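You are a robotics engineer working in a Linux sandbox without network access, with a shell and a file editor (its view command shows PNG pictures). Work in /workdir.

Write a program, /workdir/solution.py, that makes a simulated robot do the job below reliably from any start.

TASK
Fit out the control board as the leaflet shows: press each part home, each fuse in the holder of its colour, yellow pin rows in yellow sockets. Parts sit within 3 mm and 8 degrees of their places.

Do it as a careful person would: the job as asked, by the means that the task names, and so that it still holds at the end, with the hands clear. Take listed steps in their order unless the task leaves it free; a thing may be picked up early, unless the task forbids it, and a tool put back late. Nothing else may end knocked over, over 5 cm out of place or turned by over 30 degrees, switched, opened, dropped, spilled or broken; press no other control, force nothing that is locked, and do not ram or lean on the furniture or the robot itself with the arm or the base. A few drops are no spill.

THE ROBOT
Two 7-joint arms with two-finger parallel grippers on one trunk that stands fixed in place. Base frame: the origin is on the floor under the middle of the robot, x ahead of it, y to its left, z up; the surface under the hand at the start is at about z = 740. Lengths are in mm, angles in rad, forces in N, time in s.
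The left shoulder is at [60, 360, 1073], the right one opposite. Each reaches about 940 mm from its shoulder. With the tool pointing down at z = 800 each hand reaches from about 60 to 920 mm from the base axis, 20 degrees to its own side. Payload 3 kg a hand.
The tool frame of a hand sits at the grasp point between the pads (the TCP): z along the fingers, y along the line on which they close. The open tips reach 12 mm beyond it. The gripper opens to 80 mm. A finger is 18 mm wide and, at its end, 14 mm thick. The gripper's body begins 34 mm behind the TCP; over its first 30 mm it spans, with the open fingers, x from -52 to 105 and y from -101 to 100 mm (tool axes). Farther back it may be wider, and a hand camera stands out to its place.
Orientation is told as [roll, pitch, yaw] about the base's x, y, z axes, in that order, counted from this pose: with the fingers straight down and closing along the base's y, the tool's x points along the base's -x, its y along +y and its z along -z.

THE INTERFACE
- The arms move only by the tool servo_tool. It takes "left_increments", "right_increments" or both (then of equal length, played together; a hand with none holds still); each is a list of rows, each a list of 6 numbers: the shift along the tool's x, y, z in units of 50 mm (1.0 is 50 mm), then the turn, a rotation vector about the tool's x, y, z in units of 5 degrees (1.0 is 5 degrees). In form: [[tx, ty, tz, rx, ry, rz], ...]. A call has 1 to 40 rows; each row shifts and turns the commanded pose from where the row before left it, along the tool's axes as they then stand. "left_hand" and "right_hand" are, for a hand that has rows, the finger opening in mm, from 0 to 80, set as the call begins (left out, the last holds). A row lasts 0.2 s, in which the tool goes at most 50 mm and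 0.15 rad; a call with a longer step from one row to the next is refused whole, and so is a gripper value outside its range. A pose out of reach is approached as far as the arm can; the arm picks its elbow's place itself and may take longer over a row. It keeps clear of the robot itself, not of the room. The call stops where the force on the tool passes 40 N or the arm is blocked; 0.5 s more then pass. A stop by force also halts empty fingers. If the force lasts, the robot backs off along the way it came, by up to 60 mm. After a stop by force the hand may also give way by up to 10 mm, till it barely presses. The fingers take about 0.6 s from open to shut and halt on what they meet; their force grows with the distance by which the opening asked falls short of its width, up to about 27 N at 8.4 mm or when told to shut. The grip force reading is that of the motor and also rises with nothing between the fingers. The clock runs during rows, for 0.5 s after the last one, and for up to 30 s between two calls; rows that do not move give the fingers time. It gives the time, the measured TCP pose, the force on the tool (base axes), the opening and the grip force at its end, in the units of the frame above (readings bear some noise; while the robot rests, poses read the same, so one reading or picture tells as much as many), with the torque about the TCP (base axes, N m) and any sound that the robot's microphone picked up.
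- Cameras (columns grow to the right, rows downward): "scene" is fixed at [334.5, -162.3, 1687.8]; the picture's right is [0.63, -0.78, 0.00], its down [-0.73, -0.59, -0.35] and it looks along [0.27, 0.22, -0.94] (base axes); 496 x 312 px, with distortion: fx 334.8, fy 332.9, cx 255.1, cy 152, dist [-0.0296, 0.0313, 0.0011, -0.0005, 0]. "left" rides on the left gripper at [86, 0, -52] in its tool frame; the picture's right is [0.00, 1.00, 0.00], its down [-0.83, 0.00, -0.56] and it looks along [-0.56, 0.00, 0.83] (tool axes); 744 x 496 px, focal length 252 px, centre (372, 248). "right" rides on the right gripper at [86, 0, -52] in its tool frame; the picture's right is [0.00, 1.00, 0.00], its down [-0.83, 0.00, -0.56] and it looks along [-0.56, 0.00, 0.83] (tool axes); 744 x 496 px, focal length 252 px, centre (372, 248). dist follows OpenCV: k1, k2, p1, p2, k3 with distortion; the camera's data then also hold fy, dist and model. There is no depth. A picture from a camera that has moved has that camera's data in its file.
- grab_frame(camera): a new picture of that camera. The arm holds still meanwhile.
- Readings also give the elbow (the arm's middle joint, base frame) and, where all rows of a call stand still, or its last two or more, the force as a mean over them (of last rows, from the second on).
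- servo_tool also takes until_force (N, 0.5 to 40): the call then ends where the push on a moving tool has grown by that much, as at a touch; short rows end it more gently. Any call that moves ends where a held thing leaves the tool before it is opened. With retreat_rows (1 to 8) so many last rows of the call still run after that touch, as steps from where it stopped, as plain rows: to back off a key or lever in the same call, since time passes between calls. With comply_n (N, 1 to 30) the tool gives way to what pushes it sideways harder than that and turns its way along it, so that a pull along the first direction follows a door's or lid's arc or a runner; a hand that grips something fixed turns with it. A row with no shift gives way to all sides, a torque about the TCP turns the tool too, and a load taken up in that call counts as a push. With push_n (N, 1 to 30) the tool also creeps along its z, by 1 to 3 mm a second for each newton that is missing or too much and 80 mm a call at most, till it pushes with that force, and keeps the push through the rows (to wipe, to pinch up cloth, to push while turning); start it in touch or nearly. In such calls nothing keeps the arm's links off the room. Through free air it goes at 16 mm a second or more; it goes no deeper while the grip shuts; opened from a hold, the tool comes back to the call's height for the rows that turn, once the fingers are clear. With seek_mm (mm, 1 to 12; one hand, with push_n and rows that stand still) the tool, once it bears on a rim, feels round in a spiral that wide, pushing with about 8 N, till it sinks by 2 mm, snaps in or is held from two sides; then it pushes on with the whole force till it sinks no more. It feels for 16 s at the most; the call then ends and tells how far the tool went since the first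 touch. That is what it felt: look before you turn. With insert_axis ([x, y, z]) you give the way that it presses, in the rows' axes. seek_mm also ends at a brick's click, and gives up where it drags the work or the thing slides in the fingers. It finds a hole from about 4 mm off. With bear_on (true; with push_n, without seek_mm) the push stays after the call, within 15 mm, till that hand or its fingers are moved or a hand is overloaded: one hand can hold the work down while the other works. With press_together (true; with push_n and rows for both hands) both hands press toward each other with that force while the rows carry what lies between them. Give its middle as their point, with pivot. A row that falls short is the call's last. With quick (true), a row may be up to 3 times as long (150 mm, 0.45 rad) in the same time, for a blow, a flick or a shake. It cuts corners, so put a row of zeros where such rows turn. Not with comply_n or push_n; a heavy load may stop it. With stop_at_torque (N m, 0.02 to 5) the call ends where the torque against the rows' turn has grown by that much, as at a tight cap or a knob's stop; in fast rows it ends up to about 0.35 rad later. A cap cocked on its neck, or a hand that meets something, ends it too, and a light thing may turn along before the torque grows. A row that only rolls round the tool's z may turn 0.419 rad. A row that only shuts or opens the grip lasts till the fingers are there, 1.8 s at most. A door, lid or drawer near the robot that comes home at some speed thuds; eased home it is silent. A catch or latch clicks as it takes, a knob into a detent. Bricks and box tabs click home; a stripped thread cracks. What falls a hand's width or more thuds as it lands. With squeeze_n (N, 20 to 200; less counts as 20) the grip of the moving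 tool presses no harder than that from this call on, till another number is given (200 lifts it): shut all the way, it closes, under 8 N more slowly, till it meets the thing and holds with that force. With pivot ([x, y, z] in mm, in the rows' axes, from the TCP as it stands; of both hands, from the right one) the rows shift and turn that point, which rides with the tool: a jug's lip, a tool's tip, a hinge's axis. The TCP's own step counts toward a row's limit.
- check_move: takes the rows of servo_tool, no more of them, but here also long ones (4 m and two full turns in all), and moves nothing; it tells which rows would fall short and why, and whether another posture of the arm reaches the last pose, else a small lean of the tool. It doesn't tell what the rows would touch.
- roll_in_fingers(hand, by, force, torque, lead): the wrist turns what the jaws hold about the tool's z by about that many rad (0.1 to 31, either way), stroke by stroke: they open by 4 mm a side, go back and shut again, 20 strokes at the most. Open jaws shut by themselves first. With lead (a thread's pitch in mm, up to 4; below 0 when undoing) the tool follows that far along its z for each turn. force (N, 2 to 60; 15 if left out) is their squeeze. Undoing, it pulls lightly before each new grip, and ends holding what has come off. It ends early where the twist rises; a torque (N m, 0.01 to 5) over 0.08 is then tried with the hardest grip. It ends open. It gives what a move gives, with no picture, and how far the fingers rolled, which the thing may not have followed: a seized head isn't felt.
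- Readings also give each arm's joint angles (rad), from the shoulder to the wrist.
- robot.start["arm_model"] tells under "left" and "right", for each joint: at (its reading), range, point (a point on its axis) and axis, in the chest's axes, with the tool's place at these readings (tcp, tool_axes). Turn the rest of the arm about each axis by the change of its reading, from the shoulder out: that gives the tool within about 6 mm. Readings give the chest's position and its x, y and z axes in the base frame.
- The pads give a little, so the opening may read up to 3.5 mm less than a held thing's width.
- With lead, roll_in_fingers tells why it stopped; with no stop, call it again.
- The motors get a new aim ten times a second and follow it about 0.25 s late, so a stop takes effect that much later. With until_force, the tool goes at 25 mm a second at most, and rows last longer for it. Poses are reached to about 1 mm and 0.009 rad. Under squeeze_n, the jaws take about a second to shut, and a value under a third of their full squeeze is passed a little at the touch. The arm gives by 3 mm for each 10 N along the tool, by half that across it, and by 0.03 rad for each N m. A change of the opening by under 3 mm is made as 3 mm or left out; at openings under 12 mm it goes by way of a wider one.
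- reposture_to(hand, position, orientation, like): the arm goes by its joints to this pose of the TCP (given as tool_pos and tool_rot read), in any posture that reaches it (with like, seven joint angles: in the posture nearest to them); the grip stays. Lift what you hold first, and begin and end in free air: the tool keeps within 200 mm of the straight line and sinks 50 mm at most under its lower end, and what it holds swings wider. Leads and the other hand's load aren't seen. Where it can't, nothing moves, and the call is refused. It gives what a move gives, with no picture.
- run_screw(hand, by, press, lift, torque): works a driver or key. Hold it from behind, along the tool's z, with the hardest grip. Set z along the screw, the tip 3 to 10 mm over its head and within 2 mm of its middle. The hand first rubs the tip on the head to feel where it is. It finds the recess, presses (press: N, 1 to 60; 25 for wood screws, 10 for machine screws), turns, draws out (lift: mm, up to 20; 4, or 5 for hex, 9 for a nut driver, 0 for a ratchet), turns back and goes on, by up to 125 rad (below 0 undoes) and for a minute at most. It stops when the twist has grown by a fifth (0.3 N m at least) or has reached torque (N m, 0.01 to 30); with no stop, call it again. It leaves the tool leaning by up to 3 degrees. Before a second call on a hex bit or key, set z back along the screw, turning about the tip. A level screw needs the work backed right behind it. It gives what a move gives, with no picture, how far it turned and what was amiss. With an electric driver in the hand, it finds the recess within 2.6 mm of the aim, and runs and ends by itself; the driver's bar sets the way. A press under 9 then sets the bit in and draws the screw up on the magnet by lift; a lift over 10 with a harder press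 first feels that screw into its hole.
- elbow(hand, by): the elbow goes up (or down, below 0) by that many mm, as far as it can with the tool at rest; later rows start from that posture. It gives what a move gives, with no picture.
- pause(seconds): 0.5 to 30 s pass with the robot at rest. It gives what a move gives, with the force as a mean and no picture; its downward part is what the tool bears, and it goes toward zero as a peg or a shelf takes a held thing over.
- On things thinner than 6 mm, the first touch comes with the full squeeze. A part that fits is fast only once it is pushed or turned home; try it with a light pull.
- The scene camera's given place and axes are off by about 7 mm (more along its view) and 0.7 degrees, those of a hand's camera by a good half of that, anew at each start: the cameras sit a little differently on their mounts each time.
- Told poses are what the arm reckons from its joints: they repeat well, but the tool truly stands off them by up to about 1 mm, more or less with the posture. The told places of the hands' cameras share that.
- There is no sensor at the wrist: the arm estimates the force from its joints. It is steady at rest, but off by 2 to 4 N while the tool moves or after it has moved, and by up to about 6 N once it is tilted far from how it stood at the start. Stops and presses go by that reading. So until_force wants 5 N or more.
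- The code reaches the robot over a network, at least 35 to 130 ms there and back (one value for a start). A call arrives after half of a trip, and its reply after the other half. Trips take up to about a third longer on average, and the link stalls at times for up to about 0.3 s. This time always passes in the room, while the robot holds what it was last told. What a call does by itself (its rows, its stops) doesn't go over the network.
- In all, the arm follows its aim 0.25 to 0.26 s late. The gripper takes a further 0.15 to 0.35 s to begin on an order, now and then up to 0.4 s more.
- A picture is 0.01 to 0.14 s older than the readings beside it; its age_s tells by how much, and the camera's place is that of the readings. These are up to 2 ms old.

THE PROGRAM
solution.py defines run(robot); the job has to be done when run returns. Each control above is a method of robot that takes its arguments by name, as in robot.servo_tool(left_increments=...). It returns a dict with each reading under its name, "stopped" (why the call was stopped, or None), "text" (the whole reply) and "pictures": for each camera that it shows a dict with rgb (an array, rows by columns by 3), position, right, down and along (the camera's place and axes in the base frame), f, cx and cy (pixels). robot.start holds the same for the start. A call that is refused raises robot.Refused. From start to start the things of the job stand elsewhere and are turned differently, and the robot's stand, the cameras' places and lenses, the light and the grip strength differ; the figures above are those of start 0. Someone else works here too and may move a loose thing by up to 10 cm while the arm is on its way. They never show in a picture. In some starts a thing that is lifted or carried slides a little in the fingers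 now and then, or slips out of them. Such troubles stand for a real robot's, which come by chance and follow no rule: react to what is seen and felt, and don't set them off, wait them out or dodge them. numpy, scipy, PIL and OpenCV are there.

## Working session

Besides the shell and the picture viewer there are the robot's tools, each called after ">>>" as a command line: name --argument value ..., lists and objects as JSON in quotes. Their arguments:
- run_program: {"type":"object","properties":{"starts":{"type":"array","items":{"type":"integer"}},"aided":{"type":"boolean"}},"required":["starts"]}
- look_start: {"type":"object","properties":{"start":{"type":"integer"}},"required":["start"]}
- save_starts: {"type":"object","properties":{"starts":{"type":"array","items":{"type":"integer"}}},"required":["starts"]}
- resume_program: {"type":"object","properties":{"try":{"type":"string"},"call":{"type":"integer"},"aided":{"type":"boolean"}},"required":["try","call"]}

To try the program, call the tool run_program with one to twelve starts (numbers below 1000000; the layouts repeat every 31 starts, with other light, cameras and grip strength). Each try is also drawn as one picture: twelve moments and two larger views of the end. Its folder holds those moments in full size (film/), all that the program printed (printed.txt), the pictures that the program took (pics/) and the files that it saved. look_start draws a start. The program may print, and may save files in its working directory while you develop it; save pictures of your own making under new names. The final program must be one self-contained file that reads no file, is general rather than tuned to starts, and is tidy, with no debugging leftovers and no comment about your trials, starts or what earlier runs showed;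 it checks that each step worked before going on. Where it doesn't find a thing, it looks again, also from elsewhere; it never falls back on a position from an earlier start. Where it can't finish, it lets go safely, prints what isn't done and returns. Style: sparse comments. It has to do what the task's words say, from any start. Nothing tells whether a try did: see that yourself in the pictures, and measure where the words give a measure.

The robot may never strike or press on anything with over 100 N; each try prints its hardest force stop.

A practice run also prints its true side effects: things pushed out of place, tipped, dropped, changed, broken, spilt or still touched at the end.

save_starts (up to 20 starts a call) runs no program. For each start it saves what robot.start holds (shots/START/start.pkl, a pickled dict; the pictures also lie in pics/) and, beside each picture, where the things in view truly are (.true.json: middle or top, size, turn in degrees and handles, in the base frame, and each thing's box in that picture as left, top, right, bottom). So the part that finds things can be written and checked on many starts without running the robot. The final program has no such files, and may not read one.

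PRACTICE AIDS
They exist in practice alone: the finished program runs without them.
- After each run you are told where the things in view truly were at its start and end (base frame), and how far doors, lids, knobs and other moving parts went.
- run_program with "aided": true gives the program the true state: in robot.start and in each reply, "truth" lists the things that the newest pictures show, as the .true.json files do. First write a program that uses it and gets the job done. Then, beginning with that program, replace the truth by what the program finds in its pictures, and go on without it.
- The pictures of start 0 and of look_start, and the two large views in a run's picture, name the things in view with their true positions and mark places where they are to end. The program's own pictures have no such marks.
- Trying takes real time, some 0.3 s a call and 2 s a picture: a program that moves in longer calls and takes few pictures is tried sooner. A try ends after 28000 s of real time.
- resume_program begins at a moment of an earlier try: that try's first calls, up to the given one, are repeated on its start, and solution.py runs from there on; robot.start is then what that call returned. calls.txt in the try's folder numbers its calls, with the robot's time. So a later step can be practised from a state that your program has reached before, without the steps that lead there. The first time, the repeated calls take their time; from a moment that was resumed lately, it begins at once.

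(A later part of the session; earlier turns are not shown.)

View /workdir/v/a.png

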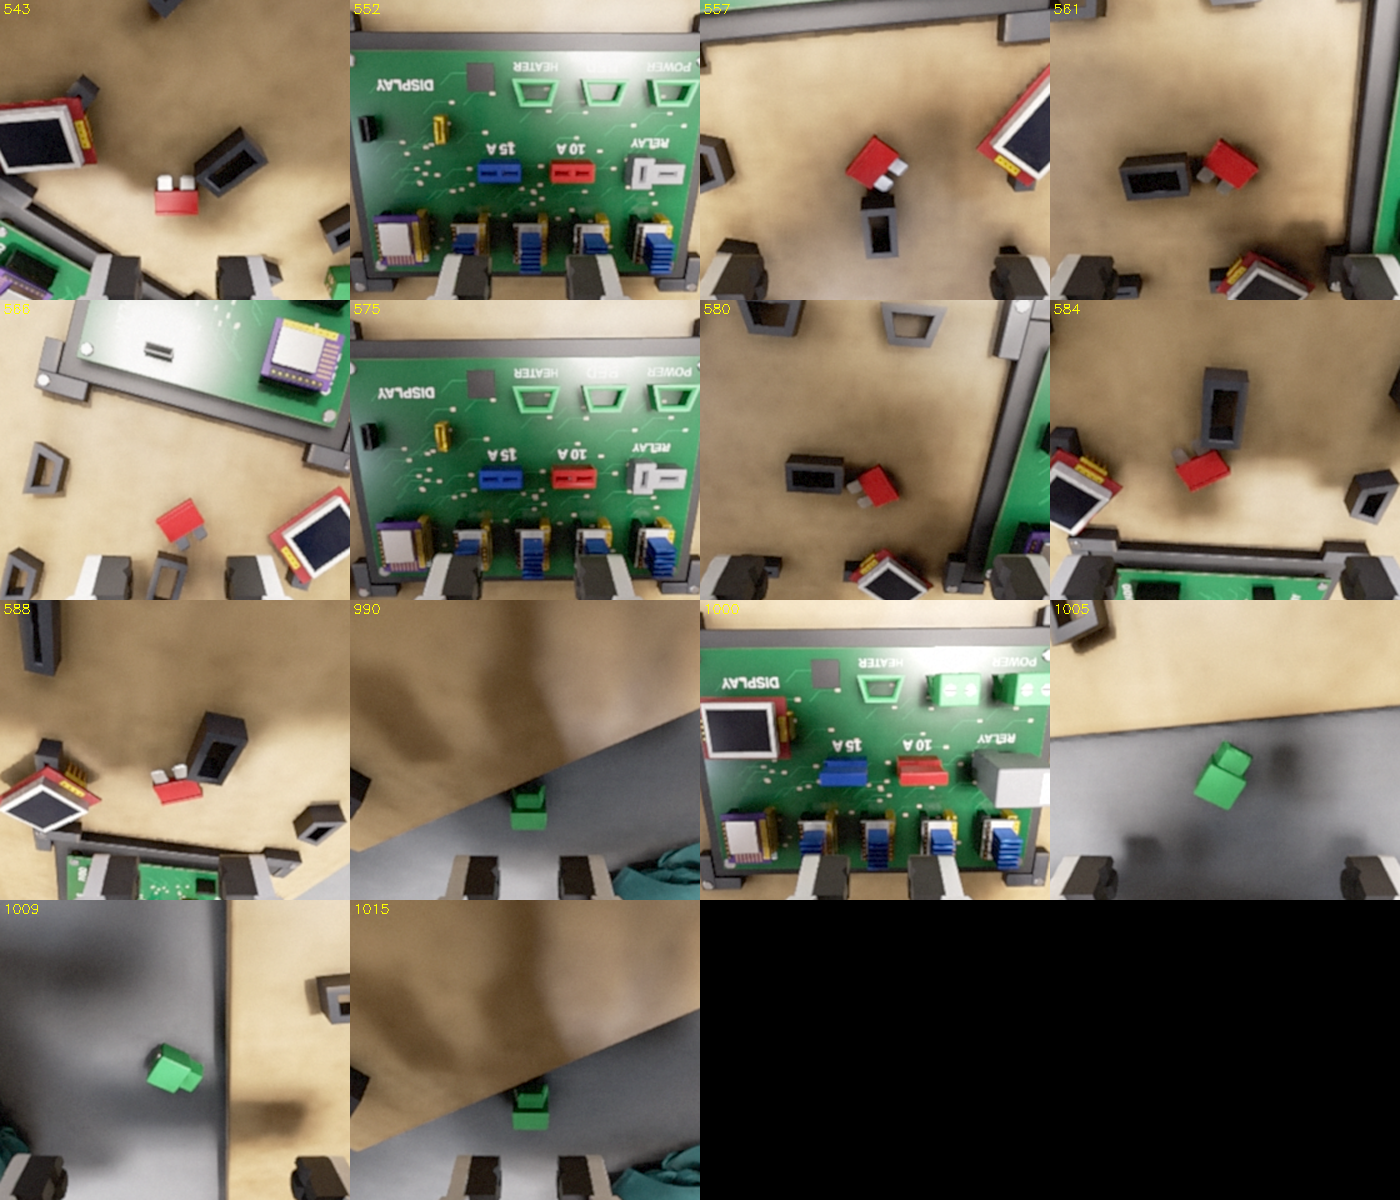

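```bash
cd /workdir; ls; cat dev/probe.py; wc -l solution.py; ls runs 2>/dev/null | tail -20; ls -d */ 
```

```text
__pycache__
build.sh
crop.py
dev
drops.py
final.py
final_043.py
final_047.py
final_051.py
fuses.py
lifts.py
lst.py
mk.sh
mont.py
near.py
ortho.py
paths.py
pics
pics.py
pushes.py
runs
seq.py
shots
solution.py
src
src_030
src_032
src_033pre
src_035
src_039
src_040pre
src_042
src_043
src_043pre
src_046
src_047
src_051
start0
strip.py
tilts.py
tr.py
v
zoom.py
import json
def show(tag, r):
    print(tag, {k: r[k] for k in r if k.endswith(("tool_pos", "tool_rot", "contact_force", "gripper_width"))})
    for t in r.get("truth") or []:
        s = json.dumps(t)
        if "plug" in s or "control" in s:
            print("  ", s[:260])
def run(robot):
    s = robot.start
    hand = min(("left", "right"), key=lambda h: s[h + "_tool_pos"][2])
    print(hand, {k: s[k] for k in s if k.startswith(hand) and k.endswith(("tool_pos", "tool_rot", "contact_force", "gripper_width"))})
    show("held", {"truth": robot.grab_frame(camera=hand).get("truth")})
    robot.servo_tool(**{hand + "_increments": [[0] * 6], hand + "_hand": s[hand + "_gripper_width"] + 8})
    robot.servo_tool(**{hand + "_increments": [[0, 0, -0.5, 0, 0, 0]]})
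    show("free", {"truth": robot.grab_frame(camera=hand).get("truth")})
2646 solution.py
047_start4959
047_start5454
047_start5799
047_start7165
047_start7401
047_start9683
048_start4647
050_start4647
051_start2211
051_start3341
051_start373
051_start4535
051_start4633
051_start4672
051_start5611
051_start5910
051_start6083
051_start7147
051_start8737
051_start884
__pycache__/
dev/
pics/
runs/
shots/
src/
src_030/
src_032/
src_033pre/
src_035/
src_039/
src_040pre/
src_042/
src_043/
src_043pre/
src_046/
src_047/
src_051/
start0/
v/
```

```bash
cd /workdir; cat src/45_hands*; 
```

```text
TOUCH = 6.0
GIVE = 0.3  # mm for each N along the tool


def camera_pose(picture):
    axes = np.transpose([picture["right"], picture["down"], picture["along"]])
    return frame(Rotation.from_matrix(axes).as_matrix(), picture["position"])


class Hand:
    """One arm with its gripper and its camera."""

    def __init__(self, robot, name, readings):
        self.robot, self.name, self.readings = robot, name, readings
        chest = frame(np.transpose(readings["chest axes"]), readings["chest position"])
        self.chain = Chain(readings["arm_model"][name], chest)
        self.side = side = 1 if name == "left" else -1
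        arms = (-0.4, 0.8, 1, 1.8, 0, 1), (-0.4, 0.8, 1, 1.8, -1.5, 1.4), (0.3, 0.3, 0, 2.1, 0, 1), (
            0.6, 0.8, -1, 1.8, -1.5, 1.4)
        self.seeds = np.array([(*np.multiply(arm, (side, 1) * 3), roll) for arm in arms for roll in (-2.7, -0.8, 1.1)])
        self.aim, self.held, self.span, self.snapped = self.pose, None, 0, False
        self.mount = inv(self.pose) @ camera_pose(robot.start["pictures"][name])
        self.blur, self.gain, self.showings = 0.8, np.ones(3), []

    @property
    def pose(self):
        turned = Rotation.from_euler("xyz", self.readings[self.name + "_tool_rot"]).as_matrix()
        return frame(turned, self.readings[self.name + "_tool_pos"]) @ DOWN

    @property
    def joints(self):
        return np.array(self.readings[self.name + "_joint angles"])

    @property
    def width(self):
        return self.readings[self.name + "_gripper_width"]

    @property
    def force(self):
        return np.array(self.readings[self.name + "_contact_force"])

    @property
    def gripping(self):
        return self.width > 1.2 and self.readings[self.name + "_grasp_force"] > 1.5

    def call(self, control, **arguments):
        try:
            reply = getattr(self.robot, control)(**arguments)
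        except self.robot.Refused as refusal:
            raise NoWay(f"the {self.name} arm refused: {refusal}")
        self.readings.update(reply)
        self.snapped |= any("snap" in line for line in reply["text"].splitlines() if line.startswith("heard"))
        for hand in (self, self.other):
            if hand.held and not hand.gripping:
                part, hand.held, self.aim = hand.held, None, self.pose
                raise Lost(part.kind, apply(hand.pose, part.middle), fell=True)
        return reply["stopped"]

    def play(self, rows, opening=None, **options):
        if opening is not None:
            options[self.name + "_hand"] = float(opening)
        return self.call("servo_tool", **{self.name + "_increments": np.array(rows, float).tolist()}, **options)

    def slide(self, target, stride=35, **options):
        """Moves the tool straight to a pose; tells why it stopped short, if it did."""
        lag = log(inv(self.pose) @ self.aim) * 0.65
        start = self.pose @ exp(np.r_[np.clip(lag[:3], -0.008, 0.008), np.clip(lag[3:], -1, 1)])
        way = log(inv(start) @ target)
        n = int(min(max(norm(way[3:]) / stride, norm(way[:3]) / 0.12) + 1, 40))
        rows = [np.r_[way[3:] @ exp(way * k / n)[:3, :3] / 50, np.degrees(way[:3]) / 5] / n for k in range(n)]
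        stopped = self.play(rows, **options)
        done = (inv(start) @ self.pose)[:3, 3] @ way[3:] / max(way[3:] @ way[3:], 1e-6)
        self.aim = start @ exp(way * done) if stopped else target
        return stopped

    def touch(self, target, early, stride=35):
        """Moves gently to a pose or a touch, twice if the touch comes early; tells by how many mm it fell short."""
        way = unit((target - self.pose)[:3, 3])
        for force in (TOUCH, TOUCH + 3):
            self.slide(target, stride, until_force=force)
            short = (target - self.pose)[:3, 3] @ way
            if short < early:
                break
        return short

    def push(self, force):
        """Presses down, leaning in so that the arm's give does not drag the work."""
        inward = unit((self.chain.points[0] - self.pose[:3, 3]) * (1, 1, 0))
        way = unit(0.2 * inward - (0, 0, 1)) @ self.pose[:3, :3]
        self.play([np.zeros(6)] * 6, push_n=min(force, 30), insert_axis=way.tolist(), comply_n=3)
        if force > 30:
            self.play([np.r_[way * (force - 30) * GIVE / 100, 0, 0, 0]] * 2)
        self.aim = self.pose

    def move(self, target, **options):
        stopped = self.slide(target, **options)
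        if stopped:
            raise Trouble(f"the {self.name} hand was stopped: {stopped}")

    def release(self, play):
        self.held = None
        self.grip(min(self.span + 2 * play, 80))

    def swing(self, target, posture):
        """Moves the tool to a pose by the joints."""
        roll, pitch, yaw = Rotation.from_matrix((target @ DOWN @ turn(y=1e-3))[:3, :3]).as_euler("xyz")
        stopped = self.call("reposture_to", hand=self.name, position=target[:3, 3].tolist(),
                            orientation=[roll, pitch, yaw], like=posture.tolist())
        self.aim = self.pose
        return stopped

    def grip(self, opening, gently=False):
        self.play([np.zeros(6)], opening, squeeze_n=20 if gently else 200)

    def body(self, tool, opening=None):
        boxes = PALM + finger_boxes(self.width if opening is None else opening)
        return (boxes + self.held.kind.boxes.at(self.held.pose) if self.held else boxes).at(tool)

    def look(self, picture=None, settled=False):
        if picture is None:
            if not settled:
                self.call("pause", seconds=0.5)
            picture = self.robot.grab_frame(camera=self.name)["pictures"][self.name]
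        tool = self.pose
        image = (picture["rgb"] * self.gain).astype(np.float32)
        view = View(image, tool @ self.mount, picture["f"], (picture["cx"], picture["cy"]), self.blur)
        view.tool, view.width = tool, self.width
        view.things = [(shape, tool @ lead) for shape, lead in fingers(self.width)]
        return view

    def facing(self, point, distance, yaw, lean):
        """The tool pose from which the camera looks at a point; lean 0 is straight down."""
        camera = turn(z=yaw) @ turn(y=-lean) @ frame(np.array([[0, 1, 0], [1, 0, 0], [0, 0, -1]]))
        return shift(*point) @ camera @ shift(z=-distance) @ inv(self.mount)
```

```bash
cd /workdir; cat src/80_handling*; ls runs/051_start3341; cat runs/051_start3341/printed.txt; sed -n 540,572p runs/051_start3341/calls.txt | cut -c1-200
```

```text
# ---------------------------------------------------------------- handling a part

def grip_prior(part, views, degrees, mm):
    """A prior on a held part that may be so far off about and along the tool's axes.

    The pads square up a part that they hold by its sides, and a single view tells no depth."""
    tool, spring, centre = views[0].tool, stiffness(degrees, mm), shift(*part.kind.shape.centre)
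    x, y, z = part.pose[1, :3]
    skew = (np.degrees(np.arctan2(y, x)) + 45) % 90 - 45
    if abs(skew) < 7 and abs(z) < 0.3:
        part = part.at(part.pose @ centre @ turn(z=skew) @ inv(centre))
        spring[:3, :3] += np.outer(part.pose[:3, 2], part.pose[:3, 2]) / np.radians(0.05) ** 2
    if len(views) == 1:
        sight = unit(part.middle - apply(inv(tool), views[0].pose[:3, 3]))
        spring[3:, 3:] += np.outer(sight, sight) / 0.2 ** 2
    link = carry(inv(part.pose) @ shift(*part.middle))
    return tool @ part.pose, link.T @ spring @ link


def refit_held(part, views, degrees, mm):
    """A held part as some views show it, the holder's first, if it sits about as it did."""
    seen = refine(part, views, [], grip_prior(part, views, degrees, mm), 0.15 * (len(views) - 1))
    return part.at(inv(views[0].tool) @ seen.pose)


def measure_held(part, views):
    """The same where it may have slid or swung between the fingers, or be the other way round."""
    kind, tool, middle = part.kind, views[0].tool, shift(*part.middle)
    poses = [tool @ middle @ shift(x, 0, z) @ turn(y=tilt) @ inv(middle) @ part.pose
             for x, z in ((0, 0), (0, 5), (5, 0), (-5, 0), (0, -5)) for tilt in (0, -18, 18, -36, 36)]
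    prior = grip_prior(part, views, (4, 15, 4), (4, 0.6, 4))
    first = [tool @ refit_held(part, views, (1, 3, 1), (2, 0.4, 2)).pose]
    for step, keep in ((3, 4), (2, 2), (1, 1)):
        window = np.concatenate([apply(pose, kind.outline.verts) for pose in poses + first])
        patches = part_patches(kind, views, [], window, step, 6)
        fits = [fit(patches, pose, prior, 0.15, 8) for pose in poses + first * (step < 3)]
        poses = [pose for pose, _, _ in sorted(fits, key=lambda found: found[1])[:keep]]
    pads = finger_boxes(views[0].width + 2).at(tool)
    seen = right_way_round(part.at(poses[0]), views, [], lambda kind, poses: -kind.boxes.at(poses).gap(pads, 0))
    return refit_held(seen.at(inv(tool) @ seen.pose), views, (1, 3, 1), (2, 0.4, 2))


def both_views(hand):
    """What the holder's camera and the other hand's see of a held part."""
    own, other = hand.look(), hand.other.look(settled=True)
    other.things += own.things
    return [own, other]


class Handler(Planner):
    """Picks parts up, measures how they sit in the fingers, passes them on and puts them down."""

    def take(self, hand, part, grasp, target):
        """Notes that the fingers have shut on a part, for which they were aimed at a target."""
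        off = (inv(hand.pose) @ target)[:3, 3] * (1, 0, 1)
        hand.held, hand.span = part.at(shift(*off) @ inv(grasp.pose)), hand.width + 1

    def pick(self, hand, part, grasp):
        """Shuts the fingers on a loose part, once a look from above has shown it to be still there."""
        kind, opening = part.kind, grasp.width + 2 * grasp.play
        self.clear_away(hand.other, part.middle)
        hand.grip(opening)
        self.travel(hand, part.pose @ grasp.pose @ shift(z=-STANDOFF))
        view, things = hand.look(), self.things(part) + kit_piece(self.board, part.middle)
        seen = refine(part, [view], things, held_still(kind, part.pose, (1, 1, 4), (2.5, 2.5, 0.3)), 0)
        score = sum(plainness(seen, [view], things))
        plain = score > 0.3 and kind.differ(seen.pose, part.pose)[0] < 4
        trace("hover", seen.middle - part.middle, score, plain, views=[view], things=[(kind.shape, seen.pose)])
        self.loose.remove(part)
        if not plain and norm(self.inspected[-1] - part.middle) > 25:
            raise Lost(kind, part.middle)
        pose = (seen if plain else part).pose
        target, stops = pose @ grasp.pose, FLOORS.at(self.board) + kind.boxes.at(pose)
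        self.tried.append(target)
        deeper = 2.5 * (finger_boxes(grasp.width + 2).at(target @ shift(z=2)).gap(stops) < 0)
        hand.move(target @ shift(z=6 - STANDOFF))
        there = hand.touch(target @ shift(z=deeper), 2.5 + deeper, 3) < 2.5 + deeper
        trace("down", dg(log(inv(target) @ hand.pose)), deeper, hand.force)
        if there:
            pricks = kind.pricks(grasp)
            hand.grip((min(grasp.width, kind.top + kind.pins) - 2) * pricks, gently=pricks)
        trace("grip", hand.width, grasp.width, hand.readings[hand.name + "_grasp_force"], kind.pricks(grasp))
        if not hand.gripping or hand.width < min(grasp.width / 2, 7):
            hand.grip(opening)
            hand.move(target @ shift(z=-STANDOFF))
            raise Lost(kind, part.middle)
        self.take(hand, part, grasp, target)

    def nudge(self, part):
        """Turns a part that offers no good hold, under the fingertips or by a corner; it has to be found anew then."""
        self.nudges += 1
        twists = self.twists(part) if self.nudges % 3 else []
        depth, press = (9, 2) if twists else (4, -1.5)
        for cost, hand, start, end in (twists or self.strokes(part))[:4]:
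            self.clear_away(hand.other, part.middle)
            hand.grip(0)
            try:
                self.travel(hand, start @ shift(z=-STANDOFF))
            except NoWay:
                continue
            self.loose.remove(part)
            if hand.touch(start @ shift(z=depth), depth, 3) < depth:
                hand.move(hand.aim @ shift(z=press))
                trace("bearing", (hand.pose - start)[:3, 3], hand.force)
                hand.slide(end @ inv(start) @ hand.aim, 4, until_force=8)
            trace("nudge", bool(twists), cost, hand.name, dg(log(inv(start) @ hand.pose)), dg(log(inv(start) @ end)), hand.force)
            hand.move(between(hand.pose, start, 0.04) @ shift(z=-STANDOFF))
            raise Lost(part.kind, part.middle + (end - start)[:3, 3] / 2)

    def show(self, hand, skip):
        """Holds a part where both cameras see it, passing over so many of the best places."""
        for fresh in (False, True):
            if fresh:
                hand.showings = self.showings(hand)
            for place in hand.showings[skip:] + hand.showings[:skip]:
                try:
                    return self.bring_together(hand, *place)
                except NoWay as why:
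                    trace("no showing", why)
        raise NoWay("the hands find no place to look at the part")

    def gauge(self, hand):
        """Measures how a part sits in the fingers, and which way round."""
        last = None
        for attempt in range(3):
            self.show(hand, attempt)
            part, views = hand.held, both_views(hand)
            seen = measure_held(part, views)
            sharp = max(plainness(seen.at(views[0].tool @ seen.pose), [view], [])[0] for view in views)
            trace("gauge", hand.name, seen.middle - part.middle, dg(log(seen.pose @ inv(part.pose)))[:3], sharp, seen.lead,
                  views=views, things=[(part.kind.shape, views[0].tool @ seen.pose)])
            if sharp > 0.11 or last and sharp > 0.03 and part.kind.alike(seen.pose, last.pose, 3):
                hand.held = seen
                if seen.lead > 40 or attempt == 2:
                    return
            last = seen
        raise NoWay("it is not plain how the part is held")

    def meet(self, giver, takes, costs):
        """Brings the hands together for one of some grasps; gives that grasp."""
        taker, links = giver.other, giver.held.pose @ takes.pose
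        for n, tool, mine, its in self.meetings(giver, links, costs):
            try:
                near = tool @ links[n] @ shift(z=-STANDOFF - 10)
                self.bring_together(giver, tool, mine, near, taker.chain.solve(near[None], its[None])[0][0])
                taker.grip(takes.width[n] + 2 * takes.play[n])
                return takes[n]
            except NoWay as why:
                trace("no meeting", why)
        raise NoWay("the hands find no place to meet")

    def pass_over(self, giver, ends):
        """Hands the part to the other hand, in one of the given grasps; gives the hand that has it then."""
        taker, part, giving = giver.other, giver.held, Grasps.of(giver)
        pairs = couples(giving, ends)
        if not pairs:
            raise NoWay("the other hand cannot take the part")
        takes, plays = ends[[j for _, _, j in pairs]], np.array([2.5, 3.5, 5.0])
        holder = (PALM + finger_boxes(giver.width)).at(giving.pose[0])
        takes.play = plays[np.argmax([np.minimum(takes.fingers(play).gap(holder), 0.6 * play) for play in plays], 0)]
        grasp = self.meet(giver, takes, [cost for cost, _, _ in pairs])
        views = both_views(giver)
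        if norm(refit_held(part, views[:1], 0.7, (2, 0.3, 2)).middle - part.middle) > 1.3:
            return giver
        seen = refit_held(part, views, 0.7, (1.5, 0.3, 1.5))
        trace("spot", seen.middle - part.middle, "grasp", grasp.pose[:3, 3], grasp.pose[:3, 2], grasp.width, grasp.play,
              pairs[0][0], views=views, things=[(part.kind.shape, views[0].tool @ seen.pose)])
        share = 0.5 * (norm(seen.middle - part.middle) < 4)
        target = giver.pose @ between(part.pose, seen.pose, share) @ grasp.pose
        taker.move(target @ shift(z=6 - STANDOFF))
        there = taker.touch(target, 2) < 2
        if there:
            taker.grip(0)
        trace("taken", dg(log(inv(target) @ taker.pose)), taker.width, taker.force, giver.force)
        if not there or not -3.5 < taker.width - grasp.width < 1.5:
            taker.grip(grasp.width + 2 * grasp.play)
            taker.move(target @ shift(z=-STANDOFF - 10))
            return giver
        self.take(taker, part, grasp, target)
        giver.release(2.5)
        giver.move(giver.pose @ shift(z=-STANDOFF - 15))
        return taker

    def free_spots(self):
        """Clear places on the table before the kit board, the best first."""
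        spots = apply(self.board, list(product(range(-200, 201, 50), (-165, -200), (TABLE_TOP,))))
        crowd = [sum(max(90 - norm((spot - part.middle)[:2]), 0) for part in self.loose) for spot in spots]
        return spots[np.argsort(np.array(crowd) + norm(spots[:, :2] - (470, 0), axis=1) / 10)]

    def layings(self, hand, spot):
        """Tool poses that lay the held part at a spot, flat if may be, and their costs."""
        part, kind = hand.held, hand.held.kind
        rests = [kind.lying(turn(z=yaw) @ rest @ twin, spot, spot[2])
                 for rest in kind.rests for twin in kind.twins for yaw in range(0, 360, 30)]
        anyhow = [kind.lying(turn(z=yaw) @ DOWN @ frame(part.pose[:3, :3]), spot, spot[2]) for yaw in range(0, 360, 30)]
        tools = np.array(rests + anyhow) @ inv(part.pose)
        drop = np.maximum(0.3 - finger_boxes(hand.span, hand.span + 8).at(tools).gap(FLOORS.at(self.board)), 0)
        tools[:, 2, 3] += drop
        heights = np.array(rests + anyhow)[:, 2] @ np.r_[kind.weight, 1] - spot[2]
        costs = drop + 5 * (1 + tools[:, 2, 2]) + 0.4 * heights
        costs[len(rests):] += 8
        costs[(PALM.at(tools).gap(self.scenery()) < 6) | (tools[:, 2, 2] > -0.6)] = np.inf
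        return tools, costs

    def put_down(self, hand):
        """Lays the held part on the free table; tells where."""
        for spot in self.free_spots()[:4]:
            self.clear_away(hand.other, spot)
            tools, costs = self.layings(hand, spot)
            n = self.above(hand, tools, costs)
            if n is not None:
                hand.touch(shift(z=-4) @ tools[n], 12)
                trace("laid", (hand.pose - tools[n])[:3, 3], costs[n])
                hand.release(4)
                hand.move(hand.pose @ shift(z=-STANDOFF - 10))
                return spot
        raise NoWay("there is no way to put the part down")
calls.txt
film
film.png
pics
printed.txt
solution.py
the driver has to be found anew at [658.  14. 762.]
the red fuse has to be found anew at [ 610. -280.  757.]
the red fuse has to be found anew at [ 611. -280.  757.]
the blue fuse has to be found anew at [ 699. -400.  757.]
the plug has to be found anew at [ 586. -434.  746.]
All parts are pressed home.
540 981.3 s servo_tool
541 983.4 s reposture_to
542 984.6 s pause
543 984.8 s grab_frame
544 985.9 s servo_tool
545 988.5 s servo_tool
546 989.8 s servo_tool
547 991.1 s servo_tool
548 992.0 s servo_tool
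549 995.0 s reposture_to
550 997.5 s reposture_to
551 998.8 s pause
552 999.0 s grab_frame
553 1001.0 s servo_tool
554 1003.5 s reposture_to
555 1004.6 s reposture_to
556 1005.9 s pause
557 1006.1 s grab_frame
558 1008.1 s reposture_to
559 1009.5 s reposture_to
560 1010.8 s pause
561 1011.0 s grab_frame
562 1020.8 s servo_tool
563 1022.1 s reposture_to
564 1023.7 s reposture_to
565 1025.0 s pause
566 1025.2 s grab_frame
567 1026.8 s servo_tool
568 1029.3 s servo_tool
569 1030.4 s servo_tool
570 1032.2 s servo_tool
571 1033.1 s servo_tool
572 1034.9 s reposture_to
```

```bash
cd /workdir; f=$(ls runs/04*/log.txt | tail -1); echo $f; grep -c "stops so far" $f; grep -c "passed its limit" $f; grep -h "stops so far" runs/04*/log.txt | cut -c1-400 | head -5; awk '{t=$2; if (NR>1) d=t-p; p=t; print $1, d, $4}' runs/051_start3341/calls.txt | awk '$3=="servo_tool" && $2>2.2' | tr '\n' ';' | cut -c1-3000
```

```text
runs/046_start8/log.txt
0
0
stops so far: 1, the hardest at 41 N
stops so far: 1, the hardest at 41 N
stops so far: 1, the hardest at 41 N
stops so far: 1, the hardest at 41 N
stops so far: 1, the hardest at 41 N
99 5.8 servo_tool;212 2.6 servo_tool;249 3.7 servo_tool;263 3 servo_tool;276 2.5 servo_tool;284 7.8 servo_tool;290 2.7 servo_tool;331 2.5 servo_tool;341 4.4 servo_tool;351 2.8 servo_tool;403 2.3 servo_tool;411 2.5 servo_tool;417 4.3 servo_tool;427 2.8 servo_tool;486 2.7 servo_tool;496 3.9 servo_tool;500 4.3 servo_tool;505 2.5 servo_tool;524 2.7 servo_tool;530 2.5 servo_tool;536 3.5 servo_tool;540 6.8 servo_tool;545 2.6 servo_tool;562 9.8 servo_tool;568 2.5 servo_tool;576 2.6 servo_tool;585 9.2 servo_tool;590 2.8 servo_tool;597 2.8 servo_tool;604 3 servo_tool;620 3 servo_tool;655 2.6 servo_tool;669 3.5 servo_tool;682 2.7 servo_tool;691 8.3 servo_tool;696 2.7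 servo_tool;738 2.6 servo_tool;750 3.6 servo_tool;761 2.5 servo_tool;803 2.3 servo_tool;811 2.3 servo_tool;817 4.4 servo_tool;828 3.1 servo_tool;848 2.7 servo_tool;858 3.2 servo_tool;868 2.7 servo_tool;905 2.6 servo_tool;913 2.4 servo_tool;919 3.6 servo_tool;923 4.9 servo_tool;928 3.1 servo_tool;969 2.7 servo_tool;980 3.5 servo_tool;992 2.3 servo_tool;1001 2.7 servo_tool;1010 6.3 servo_tool;1017 2.8 servo_tool;1058 4.2 servo_tool;1066 2.4 servo_tool;1070 3.2 servo_tool;1077 3.6 servo_tool;
```

```bash
cd /workdir; cat > dev/probe2.py <<'EOF'
def run(robot):
    print(robot.start["text"][:1500])
EOF
cp dev/probe2.py solution.py
```

```text
(no output)
```

>>> resume_program --try "051_start3341" --call 569

```text
start 3341: the program ran to its end; ended at 1030 s after 0 calls; force stops 3, the hardest at 277 N; side effects: cb fuse red is still touched; picture: runs/052_start3341/film.png
truly, at the start (base frame, mm): stepper driver middle [744.0, -21.0, 747.0], turned -171.0 degrees; stepper driver middle [755.0, 102.0, 747.0], turned -4.0 degrees; stepper driver middle [658.0, 14.0, 761.0], turned -94.0 degrees; stepper driver middle [767.0, 31.0, 750.0], turned -75.0 degrees; radio module middle [694.0, -46.0, 761.0], turned -18.0 degrees; display module middle [669.0, -265.0, 762.0], turned 51.0 degrees; red blade fuse middle [611.0, -278.0, 756.0], turned -134.0 degrees; blue blade fuse middle [694.0, -401.0, 756.0], turned 87.0 degrees; heater relay middle [518.0, -358.0, 762.0], turned -105.0 degrees; terminal plug middle [448.0, -63.0, 748.0], turned -52.0 degrees; terminal plug middle [509.0, -304.0, 760.0], turned 141.0 degrees; terminal plug middle [586.0, -433.0, 746.0], turned -35.0 degrees; control board middle [605.0, -140.0, 765.0],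 turned -90.0 degrees; teal t-shirt middle [592.0, -633.0, 784.0], its own corners (two of the hem, then the upper outer ends) [[600.0, -727.0, 743.0], [573.0, -623.0, 742.0], [721.0, -714.0, 752.0], [533.0, -702.0, 741.0]], the middle of its top edge [625.0, -523.0, 745.0], 12% lying open; control kit board middle [605.0, -140.0, 753.0], turned -90.0 degrees
truly, at the end (base frame, mm): stepper driver middle [640.0, -167.0, 779.0], turned -90.0 degrees; stepper driver middle [639.0, -138.0, 779.0], turned -89.0 degrees; stepper driver middle [639.0, -109.0, 779.0], turned -90.0 degrees; stepper driver middle [639.0, -80.0, 779.0], turned -90.0 degrees; radio module middle [638.0, -200.0, 775.0], turned -89.0 degrees; display module middle [672.0, -264.0, 762.0], turned 51.0 degrees; red blade fuse middle [622.0, -280.0, 756.0], turned -146.0 degrees; heater relay middle [521.0, -358.0, 762.0], turned -105.0 degrees; terminal plug middle [448.0, -63.0, 748.0], turned -52.0 degrees; terminal plug middle [512.0, -304.0, 760.0], turned 141.0 degrees; control board middle [607.0, -140.0, 765.0], turned -90.0 degrees; control kit board middle [608.0, -140.0, 753.0], turned -90.0 degrees; controller leaflet middle [894.0, -212.0, 873.0], turned -91.0 degrees; teal t-shirt middle [592.0, -633.0, 784.0], its own corners (two of the hem, then the upper outer ends) [[600.0, -727.0, 743.0], [573.0, -623.0, 742.0], [721.0, -714.0, 752.0], [533.0, -702.0, 741.0]], the middle of its top edge [625.0, -523.0, 745.0], 12% lying open
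t: 1030.4
left_tool_pos: [420.4, 339.5, 970.2]
left_tool_rot: [-0.002, 0.0, -0.002]
left_contact_force: [1.3, -0.2, -1.8]
left_mean force: [0.36, -1.19, -1.4]
left_torque: [-0.16, 0.17, -0.21]
left_gripper_width: 26.0
left_grasp_force: 0.1
left_joint angles: [-0.536, -0.508, 0.635, 2.777, 0.405, 0.827, -0.246]
left_elbow: [3.1, 269.0, 1381.0]
right_tool_pos: [609.0, -275.9, 774.0]
right_tool_rot: [0.002, 0.517, -1.316]
right_contact_force: [-2.3, -1.4, 1.8]
right_mean force: [-6.18, -5.54, 34.91]
right_torque: [-0.27, 0.23, -0.13]
right_gripper_width: 15.6
right_grasp_force: 0.0
right_joint angles: [0.0, 0.607, 0.052, 2.042, 0.733, 0.752, 0.752]
right_elbow: [308.0, -355.9, 1284.9]
right joints allow a turn about the tool's z of: [1.396, -5.585]
chest position: [0.8, -0.2, 1072.9]
chest axes: [[1.0, 0.0, -0.0007], [0.0, 1.0, 0.0003], [0.0007, -0.0003, 1.0]]
stops so far: 3, the hardest at 277 N
stopped in row 1 (right hand): the force on the tool passed its limit at 277 N (the readings are from after the stop); the commanded pose is now the measured one
```

```bash
cd /workdir; cp final_051.py solution.py; ls runs/052_start3341/ runs/052_start3341/film; ls runs/051_start3341/pics | sed -n 1,400p | grep png | tr '\n' ' ' | cut -c1-300; cat dev/t_seq.py; cat src/62_grasps*
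```

```text
runs/052_start3341/:
calls.txt
film
film.png
printed.txt
solution.py

runs/052_start3341/film:
00_0s.png
01_42s.png
02_66s.png
03_103s.png
04_146s.png
05_197s.png
06_308s.png
07_411s.png
08_575s.png
09_796s.png
10_889s.png
11_1030s.png
000_left.png 000_right.png 000_scene.png 002_left.png 004_right.png 010_left.png 014_left.png 019_left.png 022_left.png 026_left.png 029_left.png 033_left.png 037_left.png 043_right.png 047_right.png 052_right.png 055_right.png 059_right.png 062_right.png 066_right.png 069_right.png 074_right.png 07
# t_seq.py RUN_DIR lo hi [every]: middle of each hand picture
import sys,glob,json,cv2,numpy as np
d=f'/workdir/runs/{sys.argv[1]}';lo,hi=map(int,sys.argv[2:4]);ev=int(sys.argv[4]) if len(sys.argv)>4 else 1
calls=[int(l.split()[0]) for l in open(d+'/calls.txt') if 'grab_frame' in l]
fs=sorted(glob.glob(d+'/pics/*.png'),key=lambda f:int(f.split('/')[-1].split('_')[0]))[3:];out=[]
L=[(n,f) for n,f in zip(calls,fs) if lo<=n<=hi];print(len(L))
for n,f in L[::ev][:36]:
    im=cv2.imread(f)[130:380,212:532];im=cv2.resize((255*(im/255)**.7).astype('u1'),(240,188))
    cv2.putText(im,f'{n}{f.split("_")[-1][0]}',(3,13),0,.45,(0,255,255),1);out.append(im)
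while len(out)%6:out.append(0*out[0])
cv2.imwrite('/workdir/v/a.png',np.vstack([np.hstack(out[i:i+6]) for i in range(0,len(out),6)]))


# ---------------------------------------------------------------- ways to hold a part

class Grasps:
    """Tool poses in a part's frame, each with the width held, the fingers' play on opening, and a cost."""

    def __init__(self, pose, width, cost, play=2.0):
        self.pose, self.width = pose, width
        self.cost, self.play = cost + 0 * width, play + 0 * width

    @staticmethod
    def of(hand):
        """The grasp in which a hand has its part."""
        return Grasps(inv(hand.held.pose)[None], np.array([hand.span]), 0)

    def __getitem__(self, index):
        return Grasps(self.pose[index], self.width[index], self.cost[index], self.play[index])

    def __len__(self):
        return len(self.width)

    def __add__(self, other):
        fields = "pose", "width", "cost", "play"
        return Grasps(*(np.concatenate([getattr(self, key), getattr(other, key)]) for key in fields))

    def dearer(self, cost):
        """The same grasps at an added cost, without those that it rules out."""
        return Grasps(self.pose, self.width, self.cost + cost, self.play)[np.isfinite(self.cost + cost)]

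    def moved(self, before, after=np.eye(4)):
        return Grasps(before @ self.pose @ after, self.width, self.cost, self.play)

    def fingers(self, play=None):
        play = self.play if play is None else play
        return finger_boxes(self.width, self.width + 2 * play, swept=True).at(self.pose)

    def bearings(self):
        """Numbers the different orientations; gives the cheapest grasp of each and every grasp's number."""
        order = np.argsort(self.cost)
        keys = np.round(self.pose[order, :3, :3].reshape(-1, 9) * 50 + 0.123).astype(int)
        _, first, number = np.unique(keys, axis=0, return_index=True, return_inverse=True)
        return order[first], number.ravel()[np.argsort(order)]


def face_grasps(shape, axis, cell=0.6):
    """The grasps that close on a part's body along its x (0) or y (1), from all round that axis."""
    u, z = map(np.ravel, np.meshgrid(np.arange(-21 + cell / 2, 21, cell), np.arange(-12 + cell / 2, 24, cell)))
    low, high = shape.low[:, :, None], shape.high[:, :, None]
    inside = (low[:, 1 - axis] < u) & (u < high[:, 1 - axis]) & (low[:, 2] < z) & (z < high[:, 2])
    far, near = np.where(inside, high[:, axis], -99).max(0), np.where(inside, low[:, axis], 99).min(0)
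    points = np.c_[u * axis, u * (1 - axis), z][far > near]
    far, near = far[far > near], near[far > near]
    side, depth = (grid.reshape(-1, 1) for grid in np.meshgrid(np.arange(-14, 15, 2), np.arange(-22, 9, 1.0)))
    found = None
    for angle in range(0, 360, 15):
        tool = shift(*shape.centre) @ turn(z=90 * (1 - axis)) @ turn(y=angle)
        across, _, along = apply(inv(tool), points).T
        across, along = abs(across - side), along - depth
        lane = (across < PAD_HALF + 1) & (along < PAD_TIP + 1)
        outer, inner = np.where(lane, far, -99).max(1, keepdims=True), np.where(lane, near, 99).min(1, keepdims=True)
        touch = (across < PAD_HALF - 0.5) & (along > PAD_ROOT) & (along < PAD_TIP - 0.5)
        touch = (touch & (far > outer - 0.7) & (near < inner + 0.7) & (points[:, 2] > 0)).astype(float)
        count = touch.sum(1) + 1e-6
        middle = touch @ points / count[:, None]
        spread = np.sqrt(np.maximum(touch @ (points ** 2).sum(1) / count - (middle ** 2).sum(1), 1e-6))
        lopsided = abs(middle[:, 1 - axis])
        overlap = np.maximum((touch * (PAD_TIP - along)).max(1), 0.5)
        cost = 6 / spread + 25 / (count * cell ** 2) + 4 / overlap + 0.12 * lopsided + 0.002 * (side ** 2)[:, 0]
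        poses = np.tile(tool, (len(side), 1, 1))
        poses[:, :3, 3] += side * tool[:3, 0] + depth * tool[:3, 2] + (outer + inner) / 2 * np.eye(3)[axis]
        some = Grasps(poses, (outer - inner)[:, 0], cost)[cost < 9]
        found = found + some if found else some
    return found


def rough_grasps(kind, pose, on_pins):
    """Grasps from above at any turn, in the base frame, only to carry a part; pressing on its pins costs extra."""
    boxes = kind.boxes.at(pose)
    cube = np.array(list(product(np.linspace(-1, 1, 9), repeat=3)))
    points = np.concatenate([apply(middle, cube * size[:3]) for middle, size in zip(boxes.poses, boxes.sizes)])
    side, depth = (grid.reshape(-1, 1) for grid in np.meshgrid(np.arange(-9, 10, 3), np.arange(-18, 3, 1.0)))
    found = kind.grasps[:0]
    for yaw, lean in product(range(0, 180, 15), (0, -15, 15, -30, 30)):
        tool = shift(*apply(pose, kind.weight)) @ turn(z=yaw) @ DOWN @ turn(y=lean)
        x, y, z = apply(inv(tool), points).T
        inside = np.minimum(PAD_HALF - abs(x - side), PAD_TIP - z + depth)
        ends, spots = [], []
        for sign in (1, -1):
            ends.append(np.where(inside > -1, sign * y, -99).max(1, keepdims=True))
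            touch = (inside > 1.2) & (z - depth > PAD_ROOT) & (sign * y > ends[-1] - 1.5)
            spots.append(touch @ np.c_[x, z] / np.where(touch.any(1), touch.sum(1), np.nan)[:, None])
        width = (ends[0] + ends[1])[:, 0]
        cost = 2 + 10 * norm(spots[0] - spots[1], axis=1) / width + 0.12 * norm(spots[0] + spots[1], axis=1)
        cost += 0.1 * abs(side[:, 0]) + 0.15 * np.maximum(-6 - depth[:, 0], 0)
        poses = np.tile(tool, (len(side), 1, 1))
        poses[:, :3, 3] += np.c_[side, (ends[0] - ends[1]) / 2, depth] @ tool[:3, :3].T
        found += Grasps(poses, width, cost)[(width > 3) & (cost < 14)]
    return found.dearer(np.where(kind.pricks(found.moved(inv(pose))), on_pins, 0))


def with_room(grasps, obstacles, both_ways=True):
    """Those of some grasps, given in the base frame, that leave the hand room; the fingers get the play that suits."""
    grasps = grasps[grasps.pose[:, 2, 2] < -0.6]
    gap = grasps.fingers(1.5).gap(obstacles, 3)
    grasps = grasps.dearer(np.where(gap > 0.1, 0.8 / np.maximum(gap, 0.6), np.inf))
    plays, raised = np.array([1.5, 2.5, 3.5, 5.0]), grasps.moved(shift(z=3))
    slack = np.array([np.minimum(raised.fingers(play).gap(obstacles, 5) * 1.3 + 0.3, play) for play in plays])
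    grasps.play = plays[slack.argmax(0)]
    grasps = grasps.dearer(3 / np.maximum(slack.max(0), 0.1) + 2.5 * (1 + grasps.pose[:, 2, 2]))
    if both_ways:
        grasps += grasps.moved(np.eye(4), turn(z=180))
    gap = np.minimum(*(PALM.at(grasps.pose @ shift(z=-back)).gap(obstacles, 20) for back in (0, STANDOFF)))
    return grasps.dearer(np.where(gap > 5, 6 / np.maximum(gap, 5), np.inf))


def couples(giving, taking, count=6):
    """The best pairs of grasps by which two hands can hold a part at once, as indices and costs."""
    i, j = np.nonzero(giving.pose[:, :3, 2] @ taking.pose[:, :3, 2].T < 0.06)
    (ones, one), (others, other) = giving.bearings(), taking.bearings()
    sort = one[i] * len(others) + other[j]
    sorts, index = np.unique(sort, return_inverse=True)
    a, b = giving[ones[sorts // len(others)]], taking[others[sorts % len(others)]]
    roomy = (PALM.at(a.pose @ shift(z=-8)).gap(PALM.at(b.pose @ shift(z=-8)), 8) > -2)[index]
    i, j, sort = i[roomy], j[roomy], sort[roomy]
    if not len(i):
        return []
    cost, found = giving.cost[i] + taking.cost[j], {}
    order = np.argsort(cost)[np.unique(np.geomspace(2000, len(cost) + 2000, 20000).astype(int)[1:-1]) - 2000]
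    for batch in np.array_split(order, len(order) // 1000 + 1):
        if len(found) >= count and sorted(pair[0] for pair in found.values())[count - 1] < cost[batch[0]] + 1.5:
            break
        a, b = giving[i[batch]], taking[j[batch]]
        near = a.fingers(2).gap(b.fingers(3), 4)
        batch, a, b, near = batch[near > 0.7], a[near > 0.7], b[near > 0.7], near[near > 0.7]
        far = np.minimum(PALM.at(a.pose).gap(PALM.at(b.pose) + b.fingers(3), 15), PALM.at(b.pose).gap(a.fingers(2), 15))
        for k, total in zip(batch[far > 4], (cost[batch] + 5 / near + 16 / np.maximum(far, 4))[far > 4]):
            found[sort[k]] = min(found.get(sort[k], (np.inf,)), (total, i[k], j[k]))
    return sorted(found.values())[:count]
```

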